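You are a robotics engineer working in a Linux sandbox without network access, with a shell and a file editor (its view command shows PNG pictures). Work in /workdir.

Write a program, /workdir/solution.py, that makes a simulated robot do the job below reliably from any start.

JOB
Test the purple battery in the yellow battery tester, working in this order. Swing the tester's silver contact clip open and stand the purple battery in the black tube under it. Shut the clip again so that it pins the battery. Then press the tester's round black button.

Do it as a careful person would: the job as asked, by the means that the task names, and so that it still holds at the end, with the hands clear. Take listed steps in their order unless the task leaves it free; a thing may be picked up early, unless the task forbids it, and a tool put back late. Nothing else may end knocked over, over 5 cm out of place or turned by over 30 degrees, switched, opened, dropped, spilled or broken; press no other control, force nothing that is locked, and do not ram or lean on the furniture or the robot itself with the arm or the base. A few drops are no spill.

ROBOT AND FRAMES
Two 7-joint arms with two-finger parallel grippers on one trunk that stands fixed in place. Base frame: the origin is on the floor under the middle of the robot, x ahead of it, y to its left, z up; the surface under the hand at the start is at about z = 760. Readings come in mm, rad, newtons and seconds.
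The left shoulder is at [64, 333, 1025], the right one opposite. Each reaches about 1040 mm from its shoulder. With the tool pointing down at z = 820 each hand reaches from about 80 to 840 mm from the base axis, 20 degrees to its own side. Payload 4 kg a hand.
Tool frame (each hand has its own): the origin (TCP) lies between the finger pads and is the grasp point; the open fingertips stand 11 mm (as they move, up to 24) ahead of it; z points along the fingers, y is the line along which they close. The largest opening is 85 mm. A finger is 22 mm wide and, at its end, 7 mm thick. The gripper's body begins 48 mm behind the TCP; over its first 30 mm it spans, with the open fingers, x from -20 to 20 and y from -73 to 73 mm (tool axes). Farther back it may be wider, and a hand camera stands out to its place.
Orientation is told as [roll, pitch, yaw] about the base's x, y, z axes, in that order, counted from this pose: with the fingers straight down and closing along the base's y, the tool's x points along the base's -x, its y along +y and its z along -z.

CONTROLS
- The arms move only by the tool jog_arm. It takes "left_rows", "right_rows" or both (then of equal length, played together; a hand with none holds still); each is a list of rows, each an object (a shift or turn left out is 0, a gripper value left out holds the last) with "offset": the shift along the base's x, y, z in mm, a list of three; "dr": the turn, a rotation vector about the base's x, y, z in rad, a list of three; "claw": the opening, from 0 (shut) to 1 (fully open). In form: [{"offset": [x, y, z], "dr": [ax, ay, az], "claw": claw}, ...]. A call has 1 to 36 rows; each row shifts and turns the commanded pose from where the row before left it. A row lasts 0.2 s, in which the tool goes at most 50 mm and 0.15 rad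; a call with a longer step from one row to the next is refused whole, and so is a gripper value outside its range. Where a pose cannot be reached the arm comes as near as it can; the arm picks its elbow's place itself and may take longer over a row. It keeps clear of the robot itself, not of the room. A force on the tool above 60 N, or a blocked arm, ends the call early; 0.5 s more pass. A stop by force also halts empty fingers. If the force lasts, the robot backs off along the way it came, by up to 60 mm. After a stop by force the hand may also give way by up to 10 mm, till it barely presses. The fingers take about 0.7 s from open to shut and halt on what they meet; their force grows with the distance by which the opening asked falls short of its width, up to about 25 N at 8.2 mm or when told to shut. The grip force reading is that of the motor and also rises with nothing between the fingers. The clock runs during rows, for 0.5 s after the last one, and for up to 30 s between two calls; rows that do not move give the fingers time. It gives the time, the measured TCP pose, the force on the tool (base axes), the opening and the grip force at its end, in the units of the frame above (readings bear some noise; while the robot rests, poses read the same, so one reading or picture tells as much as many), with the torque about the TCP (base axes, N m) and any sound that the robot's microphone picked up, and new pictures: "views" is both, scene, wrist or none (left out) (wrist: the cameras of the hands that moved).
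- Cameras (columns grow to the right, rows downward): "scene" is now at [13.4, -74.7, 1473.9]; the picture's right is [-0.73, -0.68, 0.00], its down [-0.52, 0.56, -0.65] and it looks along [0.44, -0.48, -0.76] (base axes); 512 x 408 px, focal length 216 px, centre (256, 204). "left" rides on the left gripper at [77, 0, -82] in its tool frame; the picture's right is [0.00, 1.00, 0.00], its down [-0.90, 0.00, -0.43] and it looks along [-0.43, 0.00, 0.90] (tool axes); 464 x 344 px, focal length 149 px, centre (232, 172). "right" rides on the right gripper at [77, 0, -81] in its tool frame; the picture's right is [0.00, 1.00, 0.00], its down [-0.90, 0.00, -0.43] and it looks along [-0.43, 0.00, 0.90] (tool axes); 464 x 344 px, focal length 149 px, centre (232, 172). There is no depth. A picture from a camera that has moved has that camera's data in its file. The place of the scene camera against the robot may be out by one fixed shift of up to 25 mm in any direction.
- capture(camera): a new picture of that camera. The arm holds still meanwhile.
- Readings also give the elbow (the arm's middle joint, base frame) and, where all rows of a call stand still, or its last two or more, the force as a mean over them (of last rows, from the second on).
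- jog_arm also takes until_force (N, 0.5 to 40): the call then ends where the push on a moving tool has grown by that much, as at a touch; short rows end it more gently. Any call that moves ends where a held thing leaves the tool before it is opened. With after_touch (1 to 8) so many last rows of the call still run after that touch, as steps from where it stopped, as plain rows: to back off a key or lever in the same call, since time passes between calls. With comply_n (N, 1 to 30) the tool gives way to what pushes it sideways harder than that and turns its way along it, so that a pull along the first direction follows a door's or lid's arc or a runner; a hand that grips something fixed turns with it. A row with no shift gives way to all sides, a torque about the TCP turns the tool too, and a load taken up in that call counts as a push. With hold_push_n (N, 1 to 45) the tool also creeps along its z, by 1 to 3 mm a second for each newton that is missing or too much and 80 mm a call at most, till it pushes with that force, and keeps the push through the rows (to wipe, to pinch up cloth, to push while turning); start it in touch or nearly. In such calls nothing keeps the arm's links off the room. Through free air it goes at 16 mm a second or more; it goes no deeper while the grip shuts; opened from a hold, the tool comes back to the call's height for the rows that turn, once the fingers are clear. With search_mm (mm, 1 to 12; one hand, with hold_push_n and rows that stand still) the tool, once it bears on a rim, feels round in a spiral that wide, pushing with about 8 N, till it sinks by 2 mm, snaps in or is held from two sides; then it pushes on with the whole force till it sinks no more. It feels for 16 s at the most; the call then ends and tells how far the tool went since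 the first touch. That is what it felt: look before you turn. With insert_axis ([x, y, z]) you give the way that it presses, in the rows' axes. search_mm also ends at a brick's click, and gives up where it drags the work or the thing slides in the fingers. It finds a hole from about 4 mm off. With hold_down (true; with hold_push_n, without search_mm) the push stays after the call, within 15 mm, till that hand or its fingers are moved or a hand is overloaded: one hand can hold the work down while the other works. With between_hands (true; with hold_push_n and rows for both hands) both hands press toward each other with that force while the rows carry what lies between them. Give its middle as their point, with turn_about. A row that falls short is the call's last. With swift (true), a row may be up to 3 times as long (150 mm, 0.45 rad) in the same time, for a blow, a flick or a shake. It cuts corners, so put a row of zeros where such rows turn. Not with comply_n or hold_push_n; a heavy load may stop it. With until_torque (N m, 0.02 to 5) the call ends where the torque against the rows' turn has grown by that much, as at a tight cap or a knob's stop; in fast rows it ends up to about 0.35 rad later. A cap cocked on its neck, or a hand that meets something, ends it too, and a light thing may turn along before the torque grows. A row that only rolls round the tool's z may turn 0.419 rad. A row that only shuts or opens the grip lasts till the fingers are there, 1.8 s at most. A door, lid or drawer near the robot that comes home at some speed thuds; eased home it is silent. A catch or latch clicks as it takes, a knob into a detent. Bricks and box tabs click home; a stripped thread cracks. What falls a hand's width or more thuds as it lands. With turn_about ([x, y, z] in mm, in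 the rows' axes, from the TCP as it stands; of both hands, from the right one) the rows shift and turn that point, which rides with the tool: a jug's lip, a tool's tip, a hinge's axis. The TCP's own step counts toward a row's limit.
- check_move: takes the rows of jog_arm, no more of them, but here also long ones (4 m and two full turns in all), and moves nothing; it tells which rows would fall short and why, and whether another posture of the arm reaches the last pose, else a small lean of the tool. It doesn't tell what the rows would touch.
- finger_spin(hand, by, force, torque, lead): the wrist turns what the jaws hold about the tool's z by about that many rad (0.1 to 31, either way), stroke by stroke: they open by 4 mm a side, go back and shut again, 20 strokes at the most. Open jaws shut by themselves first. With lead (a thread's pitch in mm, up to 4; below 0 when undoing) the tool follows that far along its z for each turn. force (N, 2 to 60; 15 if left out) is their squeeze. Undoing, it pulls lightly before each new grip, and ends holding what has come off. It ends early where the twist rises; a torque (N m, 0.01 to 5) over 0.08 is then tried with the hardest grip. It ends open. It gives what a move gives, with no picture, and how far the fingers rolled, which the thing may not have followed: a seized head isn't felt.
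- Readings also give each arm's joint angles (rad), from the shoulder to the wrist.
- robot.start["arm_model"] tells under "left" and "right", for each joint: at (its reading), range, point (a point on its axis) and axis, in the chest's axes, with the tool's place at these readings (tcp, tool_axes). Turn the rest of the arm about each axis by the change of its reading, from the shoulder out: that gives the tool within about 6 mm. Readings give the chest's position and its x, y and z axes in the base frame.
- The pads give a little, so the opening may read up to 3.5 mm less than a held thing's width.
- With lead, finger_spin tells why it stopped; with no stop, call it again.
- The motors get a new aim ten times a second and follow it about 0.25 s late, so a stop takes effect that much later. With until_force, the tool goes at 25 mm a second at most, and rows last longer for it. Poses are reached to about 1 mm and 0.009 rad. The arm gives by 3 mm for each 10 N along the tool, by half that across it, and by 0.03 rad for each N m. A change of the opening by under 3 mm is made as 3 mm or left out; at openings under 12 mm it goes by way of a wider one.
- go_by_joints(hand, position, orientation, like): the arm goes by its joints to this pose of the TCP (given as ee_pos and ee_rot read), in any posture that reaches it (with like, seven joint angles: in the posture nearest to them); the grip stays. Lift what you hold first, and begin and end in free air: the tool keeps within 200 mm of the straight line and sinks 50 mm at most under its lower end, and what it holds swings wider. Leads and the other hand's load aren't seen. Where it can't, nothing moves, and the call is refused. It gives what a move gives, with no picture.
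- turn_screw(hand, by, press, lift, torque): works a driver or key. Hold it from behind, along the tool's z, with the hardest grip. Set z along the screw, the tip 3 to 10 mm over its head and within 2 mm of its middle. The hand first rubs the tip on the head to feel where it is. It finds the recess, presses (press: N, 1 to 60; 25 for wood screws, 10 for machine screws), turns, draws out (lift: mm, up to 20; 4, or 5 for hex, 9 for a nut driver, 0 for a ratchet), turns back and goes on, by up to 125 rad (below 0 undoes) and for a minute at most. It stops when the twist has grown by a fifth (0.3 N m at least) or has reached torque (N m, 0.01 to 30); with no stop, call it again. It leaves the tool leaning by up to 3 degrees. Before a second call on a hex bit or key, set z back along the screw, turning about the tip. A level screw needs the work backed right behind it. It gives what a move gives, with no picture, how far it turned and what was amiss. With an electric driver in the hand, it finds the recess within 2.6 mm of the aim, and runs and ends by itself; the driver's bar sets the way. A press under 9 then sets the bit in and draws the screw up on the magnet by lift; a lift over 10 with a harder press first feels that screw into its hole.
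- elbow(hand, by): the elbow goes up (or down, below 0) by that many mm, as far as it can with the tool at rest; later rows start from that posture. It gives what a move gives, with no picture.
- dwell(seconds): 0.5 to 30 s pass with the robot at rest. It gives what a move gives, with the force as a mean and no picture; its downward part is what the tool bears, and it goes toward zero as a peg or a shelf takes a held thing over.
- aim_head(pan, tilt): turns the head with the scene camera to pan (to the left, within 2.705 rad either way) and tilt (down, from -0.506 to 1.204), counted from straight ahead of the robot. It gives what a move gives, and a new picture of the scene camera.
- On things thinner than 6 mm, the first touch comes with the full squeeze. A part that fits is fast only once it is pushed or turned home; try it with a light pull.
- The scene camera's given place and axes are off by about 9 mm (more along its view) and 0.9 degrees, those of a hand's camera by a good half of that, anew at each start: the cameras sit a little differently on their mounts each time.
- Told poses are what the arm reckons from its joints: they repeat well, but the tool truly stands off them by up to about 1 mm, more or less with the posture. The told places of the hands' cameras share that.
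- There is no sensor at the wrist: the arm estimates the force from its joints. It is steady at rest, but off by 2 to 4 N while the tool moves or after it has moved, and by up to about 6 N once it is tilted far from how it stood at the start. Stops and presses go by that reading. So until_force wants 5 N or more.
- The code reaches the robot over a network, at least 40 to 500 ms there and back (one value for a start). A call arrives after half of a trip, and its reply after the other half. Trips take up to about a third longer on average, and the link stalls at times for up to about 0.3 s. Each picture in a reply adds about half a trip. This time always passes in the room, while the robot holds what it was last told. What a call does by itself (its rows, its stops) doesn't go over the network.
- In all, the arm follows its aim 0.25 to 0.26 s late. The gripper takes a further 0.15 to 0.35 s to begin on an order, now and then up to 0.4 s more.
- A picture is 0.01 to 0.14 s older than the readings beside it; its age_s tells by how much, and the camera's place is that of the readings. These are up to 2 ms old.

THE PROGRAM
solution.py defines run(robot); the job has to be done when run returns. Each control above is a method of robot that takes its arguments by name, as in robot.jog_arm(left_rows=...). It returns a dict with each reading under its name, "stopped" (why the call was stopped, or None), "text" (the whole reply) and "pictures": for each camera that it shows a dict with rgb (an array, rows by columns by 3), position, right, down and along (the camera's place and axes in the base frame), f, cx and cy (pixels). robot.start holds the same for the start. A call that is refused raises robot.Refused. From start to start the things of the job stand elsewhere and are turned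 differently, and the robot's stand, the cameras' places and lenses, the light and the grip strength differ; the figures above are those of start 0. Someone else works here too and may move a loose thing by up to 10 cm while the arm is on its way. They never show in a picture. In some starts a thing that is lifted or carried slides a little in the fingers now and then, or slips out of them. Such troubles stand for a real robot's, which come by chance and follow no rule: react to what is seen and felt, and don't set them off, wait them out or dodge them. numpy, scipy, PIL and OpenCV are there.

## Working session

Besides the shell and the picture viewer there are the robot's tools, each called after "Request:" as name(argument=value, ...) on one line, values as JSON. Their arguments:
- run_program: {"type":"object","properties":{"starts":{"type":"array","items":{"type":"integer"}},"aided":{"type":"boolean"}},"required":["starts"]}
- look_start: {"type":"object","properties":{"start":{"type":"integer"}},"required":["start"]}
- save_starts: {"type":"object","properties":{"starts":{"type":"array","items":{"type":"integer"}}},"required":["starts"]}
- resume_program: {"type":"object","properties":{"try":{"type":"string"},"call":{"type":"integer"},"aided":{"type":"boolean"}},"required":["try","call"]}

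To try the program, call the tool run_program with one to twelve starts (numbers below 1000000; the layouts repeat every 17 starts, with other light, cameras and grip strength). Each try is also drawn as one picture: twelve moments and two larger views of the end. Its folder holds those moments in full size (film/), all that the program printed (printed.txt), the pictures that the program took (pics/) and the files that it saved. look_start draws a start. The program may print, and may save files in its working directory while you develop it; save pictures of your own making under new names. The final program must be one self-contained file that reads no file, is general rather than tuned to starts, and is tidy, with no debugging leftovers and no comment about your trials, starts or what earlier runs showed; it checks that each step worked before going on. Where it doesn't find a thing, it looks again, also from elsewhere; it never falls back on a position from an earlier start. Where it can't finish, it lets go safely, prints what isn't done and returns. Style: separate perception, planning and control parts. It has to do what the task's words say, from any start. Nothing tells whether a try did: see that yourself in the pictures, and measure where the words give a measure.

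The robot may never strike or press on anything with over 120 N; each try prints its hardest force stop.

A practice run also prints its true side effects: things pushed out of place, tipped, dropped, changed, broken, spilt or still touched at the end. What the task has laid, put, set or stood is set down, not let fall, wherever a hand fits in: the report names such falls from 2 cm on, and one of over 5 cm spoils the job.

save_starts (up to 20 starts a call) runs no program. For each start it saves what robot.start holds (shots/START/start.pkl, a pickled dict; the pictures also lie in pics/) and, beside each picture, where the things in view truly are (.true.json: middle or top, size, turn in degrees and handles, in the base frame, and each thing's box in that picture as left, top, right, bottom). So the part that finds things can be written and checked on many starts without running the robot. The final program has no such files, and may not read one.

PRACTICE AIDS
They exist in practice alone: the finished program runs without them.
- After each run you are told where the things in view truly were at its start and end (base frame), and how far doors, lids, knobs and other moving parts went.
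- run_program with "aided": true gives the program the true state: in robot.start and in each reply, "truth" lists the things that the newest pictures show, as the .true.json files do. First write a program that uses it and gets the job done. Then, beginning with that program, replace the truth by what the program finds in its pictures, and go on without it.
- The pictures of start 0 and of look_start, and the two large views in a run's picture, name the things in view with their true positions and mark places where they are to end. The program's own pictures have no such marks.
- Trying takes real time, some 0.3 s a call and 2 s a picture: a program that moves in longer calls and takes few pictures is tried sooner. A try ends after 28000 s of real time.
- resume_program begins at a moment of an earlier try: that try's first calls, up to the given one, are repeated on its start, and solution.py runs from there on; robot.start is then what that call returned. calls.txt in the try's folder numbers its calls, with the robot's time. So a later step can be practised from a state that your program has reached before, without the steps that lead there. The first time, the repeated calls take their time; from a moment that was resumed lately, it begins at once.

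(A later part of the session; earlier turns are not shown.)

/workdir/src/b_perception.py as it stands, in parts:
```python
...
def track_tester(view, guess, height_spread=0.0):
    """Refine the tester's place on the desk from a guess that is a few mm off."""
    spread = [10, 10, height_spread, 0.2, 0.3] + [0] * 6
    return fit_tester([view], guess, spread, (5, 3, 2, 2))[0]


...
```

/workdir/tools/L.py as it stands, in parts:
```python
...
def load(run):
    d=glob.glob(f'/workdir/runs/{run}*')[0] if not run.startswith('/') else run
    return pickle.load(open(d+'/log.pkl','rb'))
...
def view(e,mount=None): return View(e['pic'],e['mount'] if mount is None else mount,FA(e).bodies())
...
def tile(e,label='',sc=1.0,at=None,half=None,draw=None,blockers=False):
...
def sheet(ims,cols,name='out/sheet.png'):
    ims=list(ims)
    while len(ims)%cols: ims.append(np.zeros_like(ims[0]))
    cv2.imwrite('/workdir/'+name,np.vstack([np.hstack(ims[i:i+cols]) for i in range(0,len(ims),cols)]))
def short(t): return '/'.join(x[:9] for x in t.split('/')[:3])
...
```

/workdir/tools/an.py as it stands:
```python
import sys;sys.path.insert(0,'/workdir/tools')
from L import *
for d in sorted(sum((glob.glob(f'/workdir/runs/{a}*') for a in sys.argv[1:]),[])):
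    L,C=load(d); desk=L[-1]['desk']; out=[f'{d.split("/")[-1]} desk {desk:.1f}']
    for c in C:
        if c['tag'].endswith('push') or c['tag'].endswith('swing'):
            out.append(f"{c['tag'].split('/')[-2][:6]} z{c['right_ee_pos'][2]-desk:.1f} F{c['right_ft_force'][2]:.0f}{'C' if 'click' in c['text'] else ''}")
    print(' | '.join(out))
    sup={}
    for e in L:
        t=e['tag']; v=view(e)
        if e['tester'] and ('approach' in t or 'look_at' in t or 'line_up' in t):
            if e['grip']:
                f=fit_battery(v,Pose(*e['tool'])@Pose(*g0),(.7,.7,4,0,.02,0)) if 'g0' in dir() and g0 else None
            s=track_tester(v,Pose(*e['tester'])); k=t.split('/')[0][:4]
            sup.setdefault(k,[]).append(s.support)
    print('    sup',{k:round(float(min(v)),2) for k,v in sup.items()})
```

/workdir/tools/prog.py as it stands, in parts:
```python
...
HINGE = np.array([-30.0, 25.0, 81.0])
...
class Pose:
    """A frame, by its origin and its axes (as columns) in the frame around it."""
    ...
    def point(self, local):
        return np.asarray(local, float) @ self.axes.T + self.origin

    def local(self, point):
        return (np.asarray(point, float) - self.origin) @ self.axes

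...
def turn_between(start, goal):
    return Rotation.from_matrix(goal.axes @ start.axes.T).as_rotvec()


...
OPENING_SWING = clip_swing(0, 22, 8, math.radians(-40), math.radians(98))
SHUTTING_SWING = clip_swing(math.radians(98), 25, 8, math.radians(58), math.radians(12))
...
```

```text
truly, parts that move: tester contact clip turns from 0 (shut) to 100 (open) degrees: -0 at the start, -0 to 100 on the way, 3.9 at the end; test button slides from 0 (shut) to 2 (open) mm: -0 at the start, -0 to 2.5 on the way, -0 at the end; play button slides from 0 (shut) to 2 (open) mm: -0 at the start, -0 to -0 on the way, -0 at the end; erase button slides from 0 (shut) to 2 (open) mm: -0 at the start, -0 to -0 on the way, -0 at the end; fuses drawer slides from 0 (shut) to 125 (open) mm: 0 at the start, 0 to 0 on the way, 0 at the end; coins drawer slides from 0 (shut) to 125 (open) mm: 0 at the start, 0 to 0 on the way, 0 at the end; stapler arm turns from 0 (shut) to 9 (open) degrees: -0 at the start, -0 to -0 on the way, -0 at the end; shavings drawer slides from 0 (shut) to 50 (open) mm: 0 at the start, 0 to 0 on the way, 0 at the end
Next: open the clip.
Setback: the swing was stopped: stopped in row 18 (right hand): the held thing left the tool; the commanded pose is now the measured one.
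Next: open the clip.
Next: stand the battery in the tube.
Next: shut the clip.
Next: press the button.
Done: the battery is pinned and tested.

start 115: the program ran to its end; ended at 135 s after 97 calls; force stops 0; side effects: none; picture: runs/018_start115/film.png
truly, at the start (base frame, mm): tester contact clip middle [339.0, -623.0, 840.0], turned to -0.0 degrees (shut 0.0, open 100.0); rechargeable battery middle [509.0, -389.0, 785.0], turned -136.0 degrees; tester well top [340.0, -622.0, 790.0], turned -45.0 degrees; test button middle [374.0, -666.0, 791.0], slid to -0.0 (shut 0.0, open 2.0); battery tester middle [352.0, -652.0, 799.0], turned -45.0 degrees; blunt pencil middle [584.0, -443.0, 764.0], turned -135.0 degrees; blunt pencil middle [596.0, -456.0, 764.0], turned -135.0 degrees; blunt pencil middle [609.0, -469.0, 764.0], turned -135.0 degrees; play button middle [478.0, -760.0, 803.0], slid to -0.0 (shut 0.0, open 2.0); blunt pencil middle [622.0, -481.0, 764.0], turned -135.0 degrees; rechargeable battery middle [169.0, -666.0, 785.0], turned -45.0 degrees; erase button middle [451.0, -787.0, 803.0], slid to -0.0 (shut 0.0, open 2.0); fuses drawer middle [705.0, -798.0, 1099.0], slid to 0.0 (shut 0.0, open 125.0); answering machine middle [509.0, -763.0, 781.0], turned -135.0 degrees
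truly, at the end (base frame, mm): tester contact clip middle [339.0, -624.0, 841.0], turned to 3.8 degrees (shut 0.0, open 100.0); rechargeable battery middle [340.0, -622.0, 815.0], turned -135.0 degrees; tester well top [340.0, -623.0, 790.0], turned -43.0 degrees; test button middle [375.0, -666.0, 791.0], slid to -0.0 (shut 0.0, open 2.0); battery tester middle [353.0, -652.0, 799.0], turned -43.0 degrees; erase button middle [451.0, -787.0, 803.0], slid to -0.0 (shut 0.0, open 2.0); play button middle [478.0, -760.0, 803.0], slid to -0.0 (shut 0.0, open 2.0); rechargeable battery middle [169.0, -666.0, 785.0], turned -45.0 degrees; answering machine middle [509.0, -763.0, 781.0], turned -135.0 degrees; coins drawer middle [611.0, -892.0, 1099.0], slid to 0.0 (shut 0.0, open 125.0); buttons drawer middle [517.0, -986.0, 1099.0], slid to 0.0 (shut 0.0, open 125.0); desk calendar middle [446.0, -983.0, 825.0], turned -145.0 degrees; fuses drawer middle [705.0, -798.0, 1099.0], slid to 0.0 (shut 0.0, open 125.0); blunt pencil middle [584.0, -443.0, 764.0], turned -135.0 degrees; blunt pencil middle [596.0, -456.0, 764.0], turned -135.0 degrees; blunt pencil middle [609.0, -469.0, 764.0], turned -135.0 degrees
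truly, parts that move: tester contact clip turns from 0 (shut) to 100 (open) degrees: -0 at the start, -0 to 100 on the way, 3.8 at the end; test button slides from 0 (shut) to 2 (open) mm: -0 at the start, -0 to 2.5 on the way, -0 at the end; play button slides from 0 (shut) to 2 (open) mm: -0 at the start, -0 to -0 on the way, -0 at the end; erase button slides from 0 (shut) to 2 (open) mm: -0 at the start, -0 to -0 on the way, -0 at the end; fuses drawer slides from 0 (shut) to 125 (open) mm: 0 at the start, 0 to 0 on the way, 0 at the end; stapler arm turns from 0 (shut) to 9 (open) degrees: -0 at the start, -0 to -0 on the way, -0 at the end; coins drawer slides from 0 (shut) to 125 (open) mm: 0 at the start, 0 to 0 on the way, 0 at the end; shavings drawer slides from 0 (shut) to 50 (open) mm: 0 at the start, 0 to 0 on the way, 0 at the end
Next: open the clip.
Next: stand the battery in the tube.
Next: shut the clip.
Next: press the button.
Done: the battery is pinned and tested.

start 116: the program ran to its end; ended at 140 s after 97 calls; force stops 0; side effects: none; picture: runs/018_start116/film.png
truly, at the start (base frame, mm): tester contact clip middle [438.0, -507.0, 840.0], turned to -0.0 degrees (shut 0.0, open 100.0); rechargeable battery middle [340.0, -475.0, 785.0], turned 7.0 degrees; tester well top [439.0, -506.0, 790.0], turned -45.0 degrees; test button middle [473.0, -550.0, 791.0], slid to -0.0 (shut 0.0, open 2.0); battery tester middle [451.0, -536.0, 799.0], turned -45.0 degrees; rechargeable battery middle [268.0, -550.0, 785.0], turned -45.0 degrees; play button middle [548.0, -760.0, 803.0], slid to -0.0 (shut 0.0, open 2.0); erase button middle [521.0, -787.0, 803.0], slid to -0.0 (shut 0.0, open 2.0); stapler arm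 middle [242.0, -778.0, 801.0], turned to -0.0 degrees (shut 0.0, open 9.0); answering machine middle [580.0, -763.0, 781.0], turned -135.0 degrees; coins drawer middle [681.0, -892.0, 1099.0], slid to 0.0 (shut 0.0, open 125.0); blunt pencil middle [654.0, -443.0, 764.0], turned -135.0 degrees; fuses drawer middle [775.0, -798.0, 1099.0], slid to 0.0 (shut 0.0, open 125.0); blunt pencil middle [667.0, -456.0, 764.0], turned -135.0 degrees; blunt pencil middle [680.0, -469.0, 764.0], turned -135.0 degrees; stapler middle [241.0, -778.0, 776.0], turned -25.0 degrees
truly, at the end (base frame, mm): tester contact clip middle [438.0, -506.0, 841.0], turned to 3.8 degrees (shut 0.0, open 100.0); rechargeable battery middle [439.0, -505.0, 815.0], turned 8.0 degrees; tester well top [439.0, -505.0, 790.0], turned -42.0 degrees; test button middle [475.0, -547.0, 791.0], slid to -0.0 (shut 0.0, open 2.0); battery tester middle [453.0, -534.0, 799.0], turned -42.0 degrees; rechargeable battery middle [268.0, -550.0, 785.0], turned -45.0 degrees; play button middle [548.0, -760.0, 803.0], slid to -0.0 (shut 0.0, open 2.0); erase button middle [521.0, -787.0, 803.0], slid to -0.0 (shut 0.0, open 2.0); answering machine middle [580.0, -763.0, 781.0], turned -135.0 degrees; blunt pencil middle [654.0, -443.0, 764.0], turned -135.0 degrees; blunt pencil middle [667.0, -456.0, 764.0], turned -135.0 degrees; blunt pencil middle [680.0, -469.0, 764.0], turned -135.0 degrees; blunt pencil middle [692.0, -481.0, 764.0], turned -135.0 degrees; coins drawer middle [681.0, -892.0, 1099.0], slid to 0.0 (shut 0.0, open 125.0); fuses drawer middle [775.0, -798.0, 1099.0], slid to 0.0 (shut 0.0, open 125.0)
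truly, parts that move: tester contact clip turns from 0 (shut) to 100 (open) degrees: -0 at the start, -0 to 100 on the way, 3.8 at the end; test button slides from 0 (shut) to 2 (open) mm: -0 at the start, -0 to 2.5 on the way, -0 at the end; play button slides from 0 (shut) to 2 (open) mm: -0 at the start, -0 to -0 on the way, -0 at the end; erase button slides from 0 (shut) to 2 (open) mm: -0 at the start, -0 to -0 on the way, -0 at the end; stapler arm turns from 0 (shut) to 9 (open) degrees: -0 at the start, -0 to -0 on the way, -0 at the end; coins drawer slides from 0 (shut) to 125 (open) mm: 0 at the start, 0 to 0 on the way, 0 at the end; fuses drawer slides from 0 (shut) to 125 (open) mm: 0 at the start, 0 to 0 on the way, 0 at the end; shavings drawer slides from 0 (shut) to 50 (open) mm: 0 at the start, 0 to 0 on the way, 0 at the end
Next: open the clip.
Next: stand the battery in the tube.
Next: shut the clip.
Next: press the button.
Done: the battery is pinned and tested.

start 117: the program ran to its end; ended at 138 s after 97 calls; force stops 0; side effects: none; picture: runs/018_start117/film.png
truly, at the start (base frame, mm): tester contact clip middle [387.0, -528.0, 840.0], turned to -0.0 degrees (shut 0.0, open 100.0); rechargeable battery middle [481.0, -352.0, 785.0], turned -92.0 degrees; tester well top [388.0, -527.0, 790.0], turned -45.0 degrees; test button middle [422.0, -571.0, 791.0], slid to -0.0 (shut 0.0, open 2.0); battery tester middle [401.0, -556.0, 799.0], turned -45.0 degrees; play button middle [513.0, -795.0, 803.0], slid to -0.0 (shut 0.0, open 2.0); erase button middle [486.0, -822.0, 803.0], slid to -0.0 (shut 0.0, open 2.0); answering machine middle [544.0, -799.0, 781.0], turned -135.0 degrees; blunt pencil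 middle [619.0, -479.0, 764.0], turned -135.0 degrees; blunt pencil middle [631.0, -491.0, 764.0], turned -135.0 degrees; rechargeable battery middle [217.0, -571.0, 785.0], turned -45.0 degrees; blunt pencil middle [644.0, -504.0, 764.0], turned -135.0 degrees; blunt pencil middle [657.0, -517.0, 764.0], turned -135.0 degrees; fuses drawer middle [740.0, -834.0, 1099.0], slid to 0.0 (shut 0.0, open 125.0); coins drawer middle [646.0, -928.0, 1099.0], slid to 0.0 (shut 0.0, open 125.0); keys drawer middle [834.0, -740.0, 1099.0], slid to 0.0 (shut 0.0, open 125.0)
truly, at the end (base frame, mm): tester contact clip middle [387.0, -528.0, 841.0], turned to 3.8 degrees (shut 0.0, open 100.0); rechargeable battery middle [388.0, -526.0, 815.0], turned -92.0 degrees; tester well top [388.0, -526.0, 790.0], turned -45.0 degrees; test button middle [422.0, -571.0, 791.0], slid to -0.0 (shut 0.0, open 2.0); battery tester middle [401.0, -556.0, 799.0], turned -45.0 degrees; rechargeable battery middle [217.0, -571.0, 785.0], turned -45.0 degrees; play button middle [513.0, -795.0, 803.0], slid to -0.0 (shut 0.0, open 2.0); erase button middle [486.0, -822.0, 803.0], slid to -0.0 (shut 0.0, open 2.0); blunt pencil middle [619.0, -479.0, 764.0], turned -135.0 degrees; answering machine middle [544.0, -799.0, 781.0], turned -135.0 degrees; blunt pencil middle [631.0, -491.0, 764.0], turned -135.0 degrees; blunt pencil middle [644.0, -504.0, 764.0], turned -135.0 degrees; blunt pencil middle [657.0, -517.0, 764.0], turned -135.0 degrees
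truly, parts that move: tester contact clip turns from 0 (shut) to 100 (open) degrees: -0 at the start, -0 to 100 on the way, 3.8 at the end; test button slides from 0 (shut) to 2 (open) mm: -0 at the start, -0 to 2.5 on the way, -0 at the end; play button slides from 0 (shut) to 2 (open) mm: -0 at the start, -0 to -0 on the way, -0 at the end; erase button slides from 0 (shut) to 2 (open) mm: -0 at the start, -0 to -0 on the way, -0 at the end; fuses drawer slides from 0 (shut) to 125 (open) mm: 0 at the start, 0 to 0 on the way, 0 at the end; coins drawer slides from 0 (shut) to 125 (open) mm: 0 at the start, 0 to 0 on the way, 0 at the end; keys drawer slides from 0 (shut) to 125 (open) mm: 0 at the start, 0 to 0 on the way, 0 at the end; stapler arm turns from 0 (shut) to 9 (open) degrees: -0 at the start, -0 to -0 on the way, -0 at the end
Next: open the clip.
Next: stand the battery in the tube.
Next: shut the clip.
Next: press the button.
Done: the battery is pinned and tested.

start 118: the program ran to its end; ended at 128 s after 97 calls; force stops 0; side effects: none; picture: runs/018_start118/film.png
truly, at the start (base frame, mm): tester contact clip middle [448.0, -584.0, 840.0], turned to -0.0 degrees (shut 0.0, open 100.0); rechargeable battery middle [378.0, -419.0, 785.0], turned -49.0 degrees; tester well top [449.0, -583.0, 790.0], turned -45.0 degrees; test button middle [483.0, -627.0, 791.0], slid to -0.0 (shut 0.0, open 2.0); battery tester middle [462.0, -613.0, 799.0], turned -45.0 degrees; rechargeable battery middle [278.0, -627.0, 785.0], turned -45.0 degrees; rechargeable battery middle [799.0, -247.0, 785.0], turned -45.0 degrees; play button middle [548.0, -760.0, 803.0], slid to -0.0 (shut 0.0, open 2.0); erase button middle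 [521.0, -787.0, 803.0], slid to -0.0 (shut 0.0, open 2.0); blunt pencil middle [654.0, -443.0, 764.0], turned -135.0 degrees; stapler arm middle [242.0, -778.0, 801.0], turned to -0.0 degrees (shut 0.0, open 9.0); blunt pencil middle [667.0, -456.0, 764.0], turned -135.0 degrees; blunt pencil middle [680.0, -469.0, 764.0], turned -135.0 degrees
truly, at the end (base frame, mm): tester contact clip middle [450.0, -584.0, 841.0], turned to 3.8 degrees (shut 0.0, open 100.0); rechargeable battery middle [452.0, -583.0, 815.0], turned -49.0 degrees; tester well top [451.0, -583.0, 790.0], turned -44.0 degrees; test button middle [485.0, -626.0, 791.0], slid to -0.0 (shut 0.0, open 2.0); battery tester middle [464.0, -612.0, 799.0], turned -44.0 degrees; play button middle [548.0, -760.0, 803.0], slid to -0.0 (shut 0.0, open 2.0); erase button middle [521.0, -787.0, 803.0], slid to -0.0 (shut 0.0, open 2.0); rechargeable battery middle [278.0, -627.0, 785.0], turned -45.0 degrees; answering machine middle [580.0, -764.0, 781.0], turned -135.0 degrees; coins drawer middle [681.0, -892.0, 1099.0], slid to 0.0 (shut 0.0, open 125.0); rechargeable battery middle [767.0, -279.0, 785.0], turned -45.0 degrees; rechargeable battery middle [799.0, -247.0, 785.0], turned -45.0 degrees; fuses drawer middle [775.0, -798.0, 1099.0], slid to 0.0 (shut 0.0, open 125.0); blunt pencil middle [654.0, -443.0, 764.0], turned -135.0 degrees; blunt pencil middle [667.0, -456.0, 764.0], turned -135.0 degrees; blunt pencil middle [680.0, -469.0, 764.0], turned -135.0 degrees
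truly, parts that move: tester contact clip turns from 0 (shut) to 100 (open) degrees: -0 at the start, -0 to 100 on the way, 3.8 at the end; test button slides from 0 (shut) to 2 (open) mm: -0 at the start, -0 to 2.5 on the way, -0 at the end; play button slides from 0 (shut) to 2 (open) mm: -0 at the start, -0 to -0 on the way, -0 at the end; erase button slides from 0 (shut) to 2 (open) mm: -0 at the start, -0 to -0 on the way, -0 at the end; stapler arm turns from 0 (shut) to 9 (open) degrees: -0 at the start, -0 to -0 on the way, -0 at the end; shavings drawer slides from 0 (shut) to 50 (open) mm: 0 at the start, 0 to 0 on the way, 0 at the end; coins drawer slides from 0 (shut) to 125 (open) mm: 0 at the start, 0 to 0 on the way, 0 at the end; fuses drawer slides from 0 (shut) to 125 (open) mm: 0 at the start, 0 to 0 on the way, 0 at the end
Next: open the clip.
Next: stand the battery in the tube.
Next: shut the clip.
Next: press the button.
Done: the battery is pinned and tested.

start 119: the program ran to its end; ended at 146 s after 97 calls; force stops 0; side effects: none; picture: runs/018_start119/film.png
truly, at the start (base frame, mm): tester contact clip middle [414.0, -484.0, 840.0], turned to -0.0 degrees (shut 0.0, open 100.0); rechargeable battery middle [497.0, -304.0, 785.0], turned 16.0 degrees; tester well top [415.0, -483.0, 790.0], turned -45.0 degrees; test button middle [449.0, -527.0, 791.0], slid to -0.0 (shut 0.0, open 2.0); battery tester middle [428.0, -512.0, 799.0], turned -45.0 degrees; rechargeable battery middle [244.0, -527.0, 785.0], turned -45.0 degrees; stapler arm middle [242.0, -778.0, 801.0], turned to -0.0 degrees (shut 0.0, open 9.0); play button middle [548.0, -760.0, 803.0], slid to -0.0 (shut 0.0, open 2.0);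 erase button middle [521.0, -787.0, 803.0], slid to -0.0 (shut 0.0, open 2.0); stapler middle [241.0, -778.0, 776.0], turned -25.0 degrees; blunt pencil middle [654.0, -443.0, 764.0], turned -135.0 degrees; blunt pencil middle [667.0, -456.0, 764.0], turned -135.0 degrees; answering machine middle [580.0, -763.0, 781.0], turned -135.0 degrees; blunt pencil middle [680.0, -469.0, 764.0], turned -135.0 degrees; blunt pencil middle [692.0, -481.0, 764.0], turned -135.0 degrees
truly, at the end (base frame, mm): tester contact clip middle [414.0, -483.0, 841.0], turned to 3.8 degrees (shut 0.0, open 100.0); rechargeable battery middle [415.0, -483.0, 815.0], turned 18.0 degrees; tester well top [415.0, -482.0, 790.0], turned -43.0 degrees; test button middle [450.0, -525.0, 791.0], slid to -0.0 (shut 0.0, open 2.0); battery tester middle [429.0, -512.0, 799.0], turned -43.0 degrees; rechargeable battery middle [244.0, -527.0, 785.0], turned -45.0 degrees; play button middle [548.0, -760.0, 803.0], slid to -0.0 (shut 0.0, open 2.0); erase button middle [521.0, -787.0, 803.0], slid to -0.0 (shut 0.0, open 2.0); stapler arm middle [242.0, -778.0, 801.0], turned to -0.0 degrees (shut 0.0, open 9.0); blunt pencil middle [654.0, -443.0, 764.0], turned -135.0 degrees; blunt pencil middle [667.0, -456.0, 764.0], turned -135.0 degrees; answering machine middle [580.0, -763.0, 781.0], turned -135.0 degrees; blunt pencil middle [680.0, -469.0, 764.0], turned -135.0 degrees; stapler middle [241.0, -778.0, 776.0], turned -25.0 degrees; blunt pencil middle [692.0, -481.0, 764.0], turned -135.0 degrees
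truly, parts that move: tester contact clip turns from 0 (shut) to 100 (open) degrees: -0 at the start, -0 to 100 on the way, 3.8 at the end; test button slides from 0 (shut) to 2 (open) mm: -0 at the start, -0 to 2.5 on the way, -0 at the end; stapler arm turns from 0 (shut) to 9 (open) degrees: -0 at the start, -0 to -0 on the way, -0 at the end; play button slides from 0 (shut) to 2 (open) mm: -0 at the start, -0 to -0 on the way, -0 at the end; erase button slides from 0 (shut) to 2 (open) mm: -0 at the start, -0 to -0 on the way, -0 at the end; shavings drawer slides from 0 (shut) to 50 (open) mm: 0 at the start, 0 to 0 on the way, 0 at the end
Next: open the clip.
Next: stand the battery in the tube.
Next: shut the clip.
Next: press the button.
Done: the battery is pinned and tested.
```

```bash
cd /workdir && export OMP_NUM_THREADS=1 OPENBLAS_NUM_THREADS=1 && cat > /tmp/a.py <<'EOF'
import sys;sys.path.insert(0,'/workdir/tools')
from L import *
ims=[]
for r in ('018_start109','018_start114','018_start108'):
    L,C=load(r)
    for i,c in enumerate(C[:30]):
        if 'open_clip' in c['tag'] or 'withdraw' in c['tag']:
            print(r[-3:],i,c['tag'][-25:],c['clock'],np.round(c['right_ee_pos'],1),np.round(c['right_ft_force'],1),np.round(c['right_ft_torque'],2),c['right_width'],c['right_finger_force'],[l for l in c['text'].split('\n') if 'heard' in l])
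    for i in (8,9,10,11):
        e=L[i]; T=Pose(*e['tester']); ims.append(tile(e,f'{r[-3:]} {i} '+short(e['tag']),3,at=T.point(HINGE-(0,10,10)),half=50))
    for i,e in enumerate(L[:18]): print(i,e['tag'][:30],e['tester'] and (e['tester'][0].round(1),round(math.degrees(math.atan2(e['tester'][1][1,0],e['tester'][1][0,0])),1)))
sheet(ims,4)
EOF
python /tmp/a.py; ls runs/018_start114/film | head -20
```

```text
109 8 proach/travel/travel/move 26.1 [ 377.1 -584.7  935.5] [0.4 0.1 0.1] [-0.1  -0.07 -0.03] 85.2 0.0 []
109 9 clip/approach/set_opening 27.7 [ 377.  -584.8  935.2] [ 0.7 -0.2  0.9] [-0.16 -0.01  0.01] 29.6 0.0 []
109 10 /swing_clip/approach/move 29.1 [ 377.5 -584.   883.7] [-1.  -2.3 -0.2] [ 0.3  -0.23  0.05] 29.6 0.0 []
109 11 /swing_clip/approach/move 31.2 [ 376.8 -583.4  858.3] [-2.  -1.   1.5] [-0.12 -0.24 -0.08] 29.6 0.0 []
109 12 ip/swing_clip/set_opening 33.0 [ 376.8 -583.6  858.8] [-1.9 -1.2  1.7] [-0.09 -0.28  0.  ] 10.0 31.7 []
109 13 pen_clip/swing_clip/swing 35.2 [ 387.8 -572.6  871.8] [ 0.8  0.  -0.1] [-0.04  0.08  0.04] 0.0 25.7 []
109 14 thdraw/let_go/set_opening 36.5 [ 387.6 -572.8  871.6] [ 1.1  0.3 -0.1] [-0.13  0.11  0.04] 30.0 0.1 []
109 15 withdraw/let_go/rise/rise 37.9 [ 387.5 -572.4  935.6] [ 1.5 -1.3 -1. ] [0.07 0.01 0.  ] 30.0 0.2 []
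109 19 proach/travel/travel/move 47.0 [ 376.9 -583.7  935.3] [-0.4 -1.9 -0.8] [ 0.17 -0.29  0.01] 85.2 0.1 []
109 20 clip/approach/set_opening 48.6 [ 377.1 -583.8  935.2] [-0.5 -1.8 -1. ] [ 0.17 -0.31  0.  ] 30.4 0.2 []
109 21 /swing_clip/approach/move 50.1 [ 376.6 -583.2  883.5] [1.7 0.2 0.7] [-0.21  0.15  0.09] 30.4 0.0 []
109 22 /swing_clip/approach/move 52.1 [ 376.7 -582.9  858.6] [ 0.1 -0.1  0.7] [-0.05 -0.03  0.  ] 30.4 0.1 []
109 23 ip/swing_clip/set_opening 53.9 [ 376.6 -582.7  858.6] [0.  0.2 1.5] [-0.07 -0.09  0.03] 10.0 32.2 []
109 24 pen_clip/swing_clip/swing 58.6 [ 412.6 -547.4  867.6] [-2.3  2.6  1.7] [ 0.04 -0.15  0.44] 10.0 31.7 []
109 25 g_clip/let_go/set_opening 60.9 [ 412.6 -547.4  867.6] [-2.7  1.7  0. ] [ 0.01 -0.2   0.44] 30.0 0.1 []
109 26 ing_clip/let_go/rise/rise 62.2 [ 412.4 -547.7  934.4] [-2.6  3.  -1.6] [-0.21 -0.13  0.54] 30.0 0.1 []
0 inspect/find_tester/views_all_ None
1 inspect/calibrate_camera/look_ (array([ 409.6, -602.7,  760. ]), -45.7)
2 inspect/calibrate_camera/look_ (array([ 409.6, -602.7,  760. ]), -45.7)
3 inspect/calibrate_camera/look_ (array([ 409.6, -602.7,  760. ]), -45.7)
4 inspect/calibrate_camera/look_ (array([ 409.6, -602.7,  760. ]), -45.7)
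5 inspect/look_at_tester/look_fr (array([ 401.5, -603.3,  760.4]), -45.3)
6 inspect/look_at_tester/look_fr (array([ 401.4, -603.8,  760.4]), -44.8)
7 open_clip/swing_clip/approach (array([ 401.3, -603.5,  760.4]), -45.3)
8 open_clip/swing_clip/approach (array([ 401.1, -602.3,  760.4]), -45.3)
9 open_clip/swing_clip/approach (array([ 401.1, -602.1,  760.4]), -45.3)
10 inspect/look_at_tester/look_fr (array([ 401.4, -602.1,  760.4]), -45.2)
11 inspect/look_at_tester/look_fr (array([ 400.8, -602.7,  760.4]), -45.2)
12 open_clip/swing_clip/approach (array([ 400.8, -601.9,  760.4]), -45.8)
13 open_clip/swing_clip/approach (array([ 400.4, -601.3,  760.4]), -45.8)
14 open_clip/swing_clip/approach (array([ 400.3, -601.3,  760.4]), -45.8)
15 inspect/look_at_tester/look_fr (array([ 400.2, -601.4,  760.4]), -45.5)
16 inspect/look_at_tester/look_fr (array([ 400.4, -602.7,  760.4]), -44.3)
17 load_battery/find_battery/look (array([ 400.6, -601.8,  760.4]), -44.9)
114 8 proach/travel/travel/move 26.1 [ 464.6 -555.2  935.9] [ 0.9 -1.   1.2] [-0.24  0.23  0.12] 85.2 0.1 []
114 9 clip/approach/set_opening 27.8 [ 464.2 -555.2  934.9] [-0.4 -0.4  1.6] [-0.22  0.26 -0.03] 29.5 0.1 []
114 10 /swing_clip/approach/move 29.3 [ 465.3 -555.4  883.4] [-0.8 -1.3  1.8] [-0.22  0.05  0.16] 29.5 0.0 []
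114 11 /swing_clip/approach/move 31.4 [ 465.1 -554.4  858.6] [ 0.5 -0.3  2. ] [-0.46  0.41  0.03] 29.5 0.1 []
114 12 ip/swing_clip/set_opening 33.4 [ 465.  -554.8  858.9] [ 1.3 -0.5  1.2] [-0.31  0.29  0.1 ] 10.0 33.6 []
114 13 pen_clip/swing_clip/swing 37.5 [ 495.7 -522.7  872.1] [-0.7  0.   0.6] [-0.13 -0.26 -0.01] 0.0 27.4 []
114 14 thdraw/let_go/set_opening 39.0 [ 495.6 -522.8  871.7] [-1.1  0.   0.5] [-0.06 -0.29 -0.03] 30.0 0.0 []
114 15 withdraw/let_go/rise/rise 40.3 [ 496.  -522.7  935.3] [ 0.6 -0.1 -0.4] [-0.15  0.22 -0.35] 30.0 0.0 []
114 19 proach/travel/travel/move 48.5 [ 466.  -552.2  935.8] [ 0.1 -0.6  0.8] [-0.31  0.14 -0.07] 85.2 0.0 []
114 20 clip/approach/set_opening 50.0 [ 465.9 -552.6  935.4] [-0.5  0.5  1.4] [-0.4   0.06  0.03] 29.5 0.2 []
114 21 /swing_clip/approach/move 51.6 [ 467.1 -553.1  883.7] [0.4 0.8 1. ] [-0.32  0.26 -0.06] 29.5 0.1 []
114 22 /swing_clip/approach/move 53.8 [ 466.7 -552.4  859.1] [ 0.3 -0.5 -0.4] [-0.08 -0.05  0.  ] 29.5 0.1 []
114 23 ip/swing_clip/set_opening 55.6 [ 466.7 -552.6  859.4] [ 0.3 -0.2 -0.2] [-0.11 -0.12  0.06] 10.0 33.5 []
114 24 pen_clip/swing_clip/swing 60.4 [ 500.7 -514.5  867.7] [ 0.6 -0.7  0.9] [ 0.06  0.39 -0.38] 10.0 33.9 []
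114 25 g_clip/let_go/set_opening 61.7 [ 500.9 -514.9  866.6] [ 0.9 -0.6  0.2] [ 0.05  0.22 -0.3 ] 29.5 0.1 []
114 26 ing_clip/let_go/rise/rise 63.2 [ 500.4 -515.2  934.6] [ 1.1 -0.1 -0.2] [ 0.08  0.02 -0.39] 29.5 0.1 []
0 inspect/find_tester/views_all_ None
1 inspect/calibrate_camera/look_ (array([ 486.9, -576.3,  760. ]), -44.6)
2 inspect/calibrate_camera/look_ (array([ 486.9, -576.3,  760. ]), -44.6)
3 inspect/calibrate_camera/look_ (array([ 486.9, -576.3,  760. ]), -44.6)
4 inspect/calibrate_camera/look_ (array([ 486.9, -576.3,  760. ]), -44.6)
5 inspect/look_at_tester/look_fr (array([ 488.9, -572.8,  760.4]), -43.9)
6 inspect/look_at_tester/look_fr (array([ 489.1, -573.1,  760.4]), -43.5)
7 open_clip/swing_clip/approach (array([ 489. , -572.9,  760.4]), -43.7)
8 open_clip/swing_clip/approach (array([ 489.9, -573.2,  760.4]), -44.0)
9 open_clip/swing_clip/approach (array([ 489.6, -572.6,  760.4]), -43.7)
10 inspect/look_at_tester/look_fr (array([ 489.7, -572.2,  760.4]), -43.7)
11 inspect/look_at_tester/look_fr (array([ 490.7, -570.4,  760.4]), -42.2)
12 open_clip/swing_clip/approach (array([ 490.9, -569.7,  760.4]), -42.6)
13 open_clip/swing_clip/approach (array([ 491.7, -570.3,  760.4]), -42.9)
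14 open_clip/swing_clip/approach (array([ 491.2, -569.8,  760.4]), -42.6)
15 inspect/look_at_tester/look_fr (array([ 491.3, -569.4,  760.4]), -42.2)
16 inspect/look_at_tester/look_fr (array([ 492. , -569.1,  760.4]), -41.0)
17 load_battery/find_battery/look (array([ 491.9, -568.9,  760.4]), -41.1)
108 8 proach/travel/travel/move 27.5 [ 496.  -537.   935.7] [1.1 0.9 1. ] [-0.11  0.2   0.07] 85.3 0.0 []
108 9 clip/approach/set_opening 30.0 [ 495.4 -535.4  935. ] [1.  1.3 1.1] [-0.14  0.2   0.03] 29.9 0.0 []
108 10 /swing_clip/approach/move 31.7 [ 496.2 -535.3  883.9] [1.7 1.3 1. ] [-0.07  0.21  0.18] 29.9 0.0 []
108 11 /swing_clip/approach/move 33.8 [ 495.5 -537.   858.3] [0.7 1.9 0.1] [-0.16  0.1   0.01] 29.9 0.0 []
108 12 ip/swing_clip/set_opening 35.4 [ 495.5 -536.4  858.9] [0.4 1.7 0.1] [-0.13  0.06 -0.05] 10.1 24.1 []
108 13 pen_clip/swing_clip/swing 40.3 [ 530.7 -499.   868.6] [-2.9 -1.8 -0.8] [-0.24  0.22  0.18] 10.1 23.4 []
108 14 g_clip/let_go/set_opening 42.5 [ 530.6 -499.3  868.6] [-3.8 -2.9 -2.9] [-0.21  0.1   0.15] 29.9 0.0 []
108 15 ing_clip/let_go/rise/rise 43.8 [ 530.9 -500.   934.4] [-2.6 -1.7 -1.9] [-0.06  0.05  0.02] 29.9 0.0 []
0 inspect/find_tester/views_all_ None
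1 inspect/calibrate_camera/look_ (array([ 528.2, -559.2,  760. ]), -45.1)
2 inspect/calibrate_camera/look_ (array([ 528.2, -559.2,  760. ]), -45.1)
3 inspect/calibrate_camera/look_ (array([ 528.2, -559.2,  760. ]), -45.1)
4 inspect/calibrate_camera/look_ (array([ 528.2, -559.2,  760. ]), -45.1)
5 inspect/look_at_tester/look_fr (array([ 519.6, -554.9,  760.6]), -44.4)
6 inspect/look_at_tester/look_fr (array([ 520.3, -554.7,  760.6]), -44.6)
7 open_clip/swing_clip/approach (array([ 519.9, -554.5,  760.6]), -44.4)
8 open_clip/swing_clip/approach (array([ 520.1, -554.6,  760.6]), -44.3)
9 open_clip/swing_clip/approach (array([ 519.6, -554.6,  760.6]), -44.2)
10 inspect/look_at_tester/look_fr (array([ 519.5, -554.1,  760.6]), -44.1)
11 inspect/look_at_tester/look_fr (array([ 519.7, -554.4,  760.6]), -43.0)
12 load_battery/find_battery/look (array([ 519.6, -554.7,  760.6]), -42.8)
13 load_battery/take/follow_batte (array([ 519.6, -554.7,  760.6]), -42.8)
14 load_battery/take/follow_batte (array([ 519.6, -554.7,  760.6]), -42.8)
15 load_battery/take/follow_batte (array([ 519.6, -554.7,  760.6]), -42.8)
16 load_battery/insert_battery/<g (array([ 519.6, -554.7,  760.6]), -42.8)
17 load_battery/insert_battery/<g (array([ 520. , -554.3,  760.6]), -43.0)
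00_0s.png
01_14s.png
02_31s.png
03_43s.png
04_54s.png
05_73s.png
06_89s.png
07_106s.png
08_119s.png
09_133s.png
10_158s.png
11_170s.png
```

View /workdir/out/sheet.png

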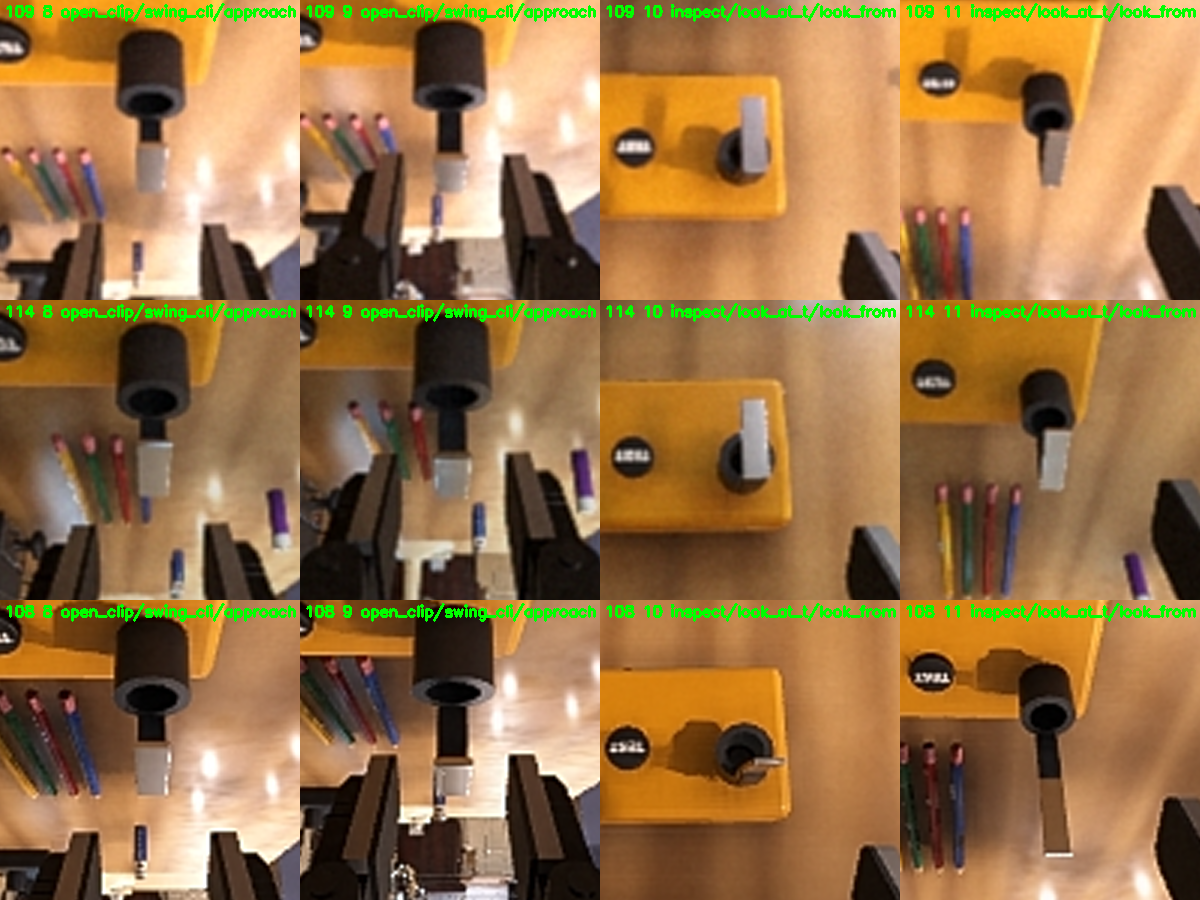

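```bash
cd /workdir && export OMP_NUM_THREADS=1 OPENBLAS_NUM_THREADS=1 && cat > tools/an3.py <<'EOF'
import sys;sys.path.insert(0,'/workdir/tools')
from L import *
rows=[]
for d in sorted(sum((glob.glob(f'/workdir/runs/{a}*') for a in sys.argv[1:]),[])):
    L,C=load(d)
    for i,c in enumerate(C):
        if c['tag'].endswith('swing_clip/swing'):
            g=C[i-1]; k=max(j for j,e in enumerate(L) if e['calls']<=i); e=L[k]
            T=track_tester(view(e),Pose(*e['tester'])).pose
            S=OPENING_SWING if 'open' in c['tag'] else SHUTTING_SWING
            off=T.local(g['right_ee_pos'])-S.grasp.origin
            after=[x for x in L[k+1:k+4] if x['tester']][-1]; T2=Pose(*after['tester'])
            rows.append((c['tag'][:4],g['right_finger_force'],d[-12:],g['right_width'],off.round(1),c['right_width'],np.round(c['right_ft_force'],1),T.local(T2.point(HINGE)).round(1)-HINGE,round(math.degrees(turn_between(T,T2)[2]),1),'SLIP' if c['stopped'] else ''))
for r in sorted(rows,key=lambda r:(r[0],-r[1])):
    if r[0]==sys.argv[-1][:0]+'open' or r[-1]: print(*r[1:])
EOF
python tools/an3.py 011 012 013 014 016 018
```

```text
43.9 018_start117 10.0 [-0.8  0.1  0.1] 10.0 [-2.5 -0.4  5.9] [-0.2 -0.1  0. ] 0.3 
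43.6 018_start110 10.1 [0.5 0.6 0.5] 10.1 [ 2.7 -4.2 -1. ] [ 0.3 -1.2  0. ] 0.9 
43.4 018_start118 10.0 [ 0.2 -0.5  0.1] 10.0 [-2.3  0.2 -0.4] [ 0.7 -0.6  0. ] 0.5 
43.1 013_start106 10.0 [ 0.2 -0.4 -0.4] 10.0 [-1.6 -1.3  5.9] [-0.1  1.1  0. ] 0.8 
41.9 /012_start13 10.0 [-0.2 -0.3  0.1] 10.0 [ 0.7 -3.1  2.2] [-0.4 -0.7  0. ] 0.7 
41.1 013_start105 9.9 [-0.7  0.5 -0.8] 9.9 [ 0.  -2.1  3. ] [-1.2 -0.1  0. ] 0.6 
40.8 013_start100 9.9 [ 0.3 -0.2  0.2] 9.9 [-1.2  2.   2. ] [ 1.1 -0.9  0. ] 1.1 
40.6 s/014_start1 10.1 [-0.1 -0.4 -0.1] 10.1 [-4.4  2.4  1. ] [-0.5 -1.6  0. ] 1.2 
40.4 /012_start16 9.9 [-0.2 -0.1 -0.4] 9.9 [ 1.  -2.1  6. ] [-0.4 -1.8  0. ] 0.9 
40.3 s/011_start1 10.1 [ 0.4 -0.4 -0.6] 10.1 [-3.2  2.5  3.4] [-0.4 -1.4  0. ] 0.2 
39.2 018_start115 9.9 [ 0.4 -0.5  0. ] 9.9 [ 0.  -1.3  1. ] [-0.5 -0.6  0. ] 0.9 
38.4 s/016_start5 9.9 [ 0.1  0.2 -0. ] 9.9 [ 0.7 -1.2 -1. ] [ 0.4 -0.4  0. ] 1.1 
37.8 s/016_start7 10.1 [ 0.3 -0.5  0.1] 10.1 [-2.3 -0.8  2. ] [0.7 1.6 0. ] -0.6 
37.6 013_start107 10.0 [-0.6 -0.4 -0.3] 10.0 [ 0.2 -2.4  5.5] [ 0.7 -0.4  0. ] 0.8 
37.5 s/011_start7 10.1 [ 0.3 -0.4  0. ] 10.1 [-0.4 -1.7  1.6] [0.5 1.  0. ] 0.0 
36.5 s/016_start9 9.9 [-0.5  0.4 -0.4] 9.9 [ 2.  -3.6  0.4] [-0.3  0.2  0. ] 0.3 
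35.6 s/016_start8 10.1 [0.7 0.1 0.2] 10.1 [-3.6 -1.   1.6] [ 1.1 -1.7  0. ] 0.8 
35.4 s/012_start8 10.1 [-0.4  0.4 -0.4] 10.1 [-2.5 -1.2  5.3] [0.9 0.9 0. ] 0.1 
34.8 s/016_start4 9.9 [-0.1  0.5  0. ] 9.9 [-1.  -2.7  5.2] [-0.2  0.8  0. ] 0.5 
34.6 013_start103 9.9 [ 0.   0.9 -0.6] 9.9 [1.  0.2 2.4] [-0.1  1.4  0. ] 0.3 
34.5 s/011_start4 9.9 [0.2 0.5 0.1] 9.9 [-2.6 -2.   5. ] [-0.1  0.2  0. ] 0.1 
34.1 s/011_start3 10.0 [-0.2 -0.1 -0.7] 10.0 [ 1.  -1.7  4. ] [-0.7 -0.2  0. ] 1.7 
34.1 s/014_start3 10.0 [-0.5 -0.2 -0.2] 10.0 [ 1.2 -0.9  2.9] [-1.2 -0.6  0. ] 1.7 
33.7 018_start116 9.9 [-0.5 -0.2  0.3] 9.9 [-1.4 -0.8  4.4] [-0.3  1.3  0. ] 0.6 
33.6 018_start114 10.0 [ 0.1 -0.5  0. ] 0.0 [-0.7  0.   0.6] [-1.4  2.   0. ] 1.2 SLIP
33.5 018_start114 10.0 [ 0.5 -0.1  0.5] 10.0 [ 0.6 -0.7  0.9] [-0.3  0.3  0. ] 1.1 
32.2 018_start109 10.0 [ 0.1  0.2 -0.3] 10.0 [-2.3  2.6  1.7] [ 0.3 -0.3  0. ] 0.6 
31.8 018_start113 9.9 [-0.9  0.4  0.2] 9.9 [0.4 0.1 7. ] [-0.5  0.1  0. ] -0.1 
31.7 018_start109 10.0 [-0.4 -0.4 -0.1] 0.0 [ 0.8  0.  -0.1] [-0.2  0.   0. ] -0.7 SLIP
31.4 /012_start15 10.0 [-0.1  1.4  0. ] 10.0 [-3.   0.4  2.7] [0.  1.7 0. ] 0.7 
30.9 013_start101 10.0 [0.1 0.4 0.3] 10.0 [0.3 0.6 3.1] [-0.2 -0.4  0. ] 1.4 
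28.0 018_start112 10.1 [0.8 0.4 0.4] 10.1 [-0.2  1.4  5.8] [-0.3  1.3  0. ] 1.3 
27.8 013_start102 9.9 [0.6 0.2 0.3] 9.9 [-1.6 -3.4  2.4] [ 0.6 -0.6  0. ] 0.5 
26.9 018_start119 10.0 [ 0.4 -0.9  0.1] 10.0 [ 2.2 -0.2  3.9] [-0.3 -0.4  0. ] 1.4 
26.5 s/011_start6 10.0 [ 0.2 -0.5  0.1] 10.0 [-2.6  0.3 -0.6] [ 0.2 -0.2  0. ] 1.7 
26.3 s/016_start6 10.0 [-0.3 -0.7  0. ] 10.0 [-2.7  0.7 -1. ] [ 0.  -1.3  0. ] 1.2 
24.5 s/014_start0 9.9 [ 0.4  1.1 -0. ] 9.9 [-1.2  0.9  2.4] [ 0.1 -0.2  0. ] 0.2 
24.1 018_start108 10.1 [ 0.4  0.  -0.1] 10.1 [-2.9 -1.8 -0.8] [-0.1 -1.   0. ] 1.3 
23.9 /012_start14 10.0 [-0.7  0.3  0. ] 10.0 [-1.3 -0.3 -0.2] [-0.4 -1.   0. ] 0.5 
22.5 /012_start10 10.1 [-0.6 -0.7  0. ] 10.1 [-0.9  3.2 -1.7] [-0.1  0.1  0. ] 0.6 
21.3 /012_start12 9.9 [ 1.  -0.1 -0.1] 9.9 [0.1 1.6 2.2] [ 0.3 -0.4  0. ] 0.9 
21.0 013_start104 10.0 [-0.2  0.1  0.2] 10.0 [1.9 0.4 1.1] [-0.1 -0.4  0. ] -0.4 
20.9 s/011_start2 9.9 [-0.5  0.2  0.2] 9.9 [-0.1  2.5  4.6] [-0.5 -0.9  0. ] 0.6 
20.5 /012_start11 9.9 [-0.5 -0.3 -0.1] 9.9 [ 0.  -2.6 -1.4] [-0.8 -3.4  0. ] -0.3 
20.4 s/014_start2 9.9 [-0.6 -0.4  0.3] 9.9 [0.  2.9 5.1] [-0.9 -1.2  0. ] -0.0 
20.0 018_start111 10.1 [-0.3  0.5 -0.4] 10.1 [0.7 4.1 2.1] [0.1 0.  0. ] 1.0 
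```

```bash
cd /workdir && export OMP_NUM_THREADS=1 OPENBLAS_NUM_THREADS=1 && cat > /tmp/a.py <<'EOF'
import sys,re,collections;sys.path.insert(0,'/workdir/tools')
from L import *
cnt=collections.Counter()
for d in sorted(glob.glob('/workdir/runs/01[68]*')):
    L,C=load(d)
    for c in C:
        for m in re.findall(r'heard[^\n;]*',c['text']): cnt[(c['tag'][:45],re.sub(r'[\d.]+','N',m)[:60])]+=1
for k,v in cnt.items(): print(v,k)
L,C=load('018_start110')
for c in C:
    if c['tag'].endswith('push'): print(c['tag'],c['right_ee_pos'],c['right_ft_force'],c['stopped'])
EOF
python /tmp/a.py; python tools/an.py 018 | cut -c1-220 | tail -14; cat start0/pics/000_right.true.json 2>/dev/null | head -5; python - <<'EOF'
import json,glob
f=sorted(glob.glob('/workdir/shots/0/pics/*right*.true.json'))[0]
d=json.load(open(f)); 
for t in (d if isinstance(d,list) else d.get('things',d)):
    if 'clip' in t['name'] or 'well' in t['name'] or 'test button' in t['name']: print(t)
EOF
```

```text
4 ('load_battery/_f_insert', 'heard: thud')
18 ('press_button/push', 'heard: click')
load_battery/insert_battery/push [452.5, -523.2, 844.4] [1.1, -0.7, 1.7] stopped in row 16 (right hand): the force on the tool changed by as much as was asked; the commanded pose now lies on the row's line, as far along as the tool got
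press_button/seat_clip/push [449.2, -527.3, 866.0] [0.9, 0.3, 2.1] stopped in row 7 (right hand): the force on the tool changed by as much as was asked; the commanded pose now lies on the row's line, as far along as the tool got
press_button/push [489.5, -565.5, 816.0] [-0.6, -0.1, 4.5] stopped in row 16 (right hand): the force on the tool changed by as much as was asked; the commanded pose now lies on the row's line, as far along as the tool got
018_start113 desk 761.1 | swing_ z107.6 F7 | insert z83.1 F1 | swing_ z103.0 F-2 | seat_c z105.1 F2 | press_ z54.3 F23C
    sup {'insp': 0.88, 'open': 0.94, 'load': 0.97, 'shut': 0.84, 'pres': 0.95}
018_start114 desk 760.4 | swing_ z111.7 F1 | swing_ z107.3 F1 | insert z82.9 F0 | swing_ z103.9 F-2 | seat_c z105.3 F-0 | press_ z54.3 F26C
    sup {'insp': 0.94, 'open': 0.96, 'load': 0.98, 'shut': 0.87, 'pres': 0.96}
018_start115 desk 759.6 | swing_ z107.7 F1 | insert z83.5 F1 | swing_ z103.9 F-1 | seat_c z106.3 F-0 | press_ z55.5 F26C
    sup {'insp': 0.94, 'open': 0.96, 'load': 0.98, 'shut': 0.81, 'pres': 0.95}
018_start116 desk 760.4 | swing_ z107.8 F4 | insert z83.1 F1 | swing_ z103.3 F-2 | seat_c z105.7 F1 | press_ z54.8 F28C
    sup {'insp': 0.93, 'open': 0.92, 'load': 0.96, 'shut': 0.85, 'pres': 0.87}
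018_start117 desk 760.7 | swing_ z107.0 F6 | insert z83.2 F-1 | swing_ z102.9 F-1 | seat_c z105.7 F1 | press_ z55.1 F4C
    sup {'insp': 0.95, 'open': 0.95, 'load': 0.97, 'shut': 0.94, 'pres': 0.94}
018_start118 desk 761.1 | swing_ z106.3 F-0 | insert z83.5 F-1 | swing_ z103.0 F-3 | seat_c z105.6 F0 | press_ z54.8 F26C
    sup {'insp': 0.89, 'open': 0.97, 'load': 0.97, 'shut': 0.83, 'pres': 0.92}
018_start119 desk 760.4 | swing_ z107.8 F4 | insert z83.9 F3 | swing_ z102.4 F0 | seat_c z105.9 F4 | press_ z55.9 F5C
    sup {'insp': 0.96, 'open': 0.98, 'load': 1.0, 'shut': 0.91, 'pres': 0.98}
{'name': 'tester contact clip', 'centre': [414.0, -484.0, 840.0], 'handles': [[405.0, -493.0, 840.0]], 'moves': 'turns', 'axis': [-0.71, 0.71, 0.0], 'pivot': [424.0, -474.0, 841.0], 'now': -0.0, 'shut_open': [0.0, 100.0], 'box': [249, 118, 262, 132]}
{'name': 'tester well', 'top': [415.0, -483.0, 790.0], 'size': [17.0, 17.0], 'yaw': -45.0}
{'name': 'test button', 'centre': [449.0, -527.0, 791.0], 'handles': [[449.0, -527.0, 794.0]], 'moves': 'slides', 'axis': [0.0, 0.0, -1.0], 'now': -0.0, 'shut_open': [0.0, 2.0], 'box': [232, 132, 240, 140]}
```

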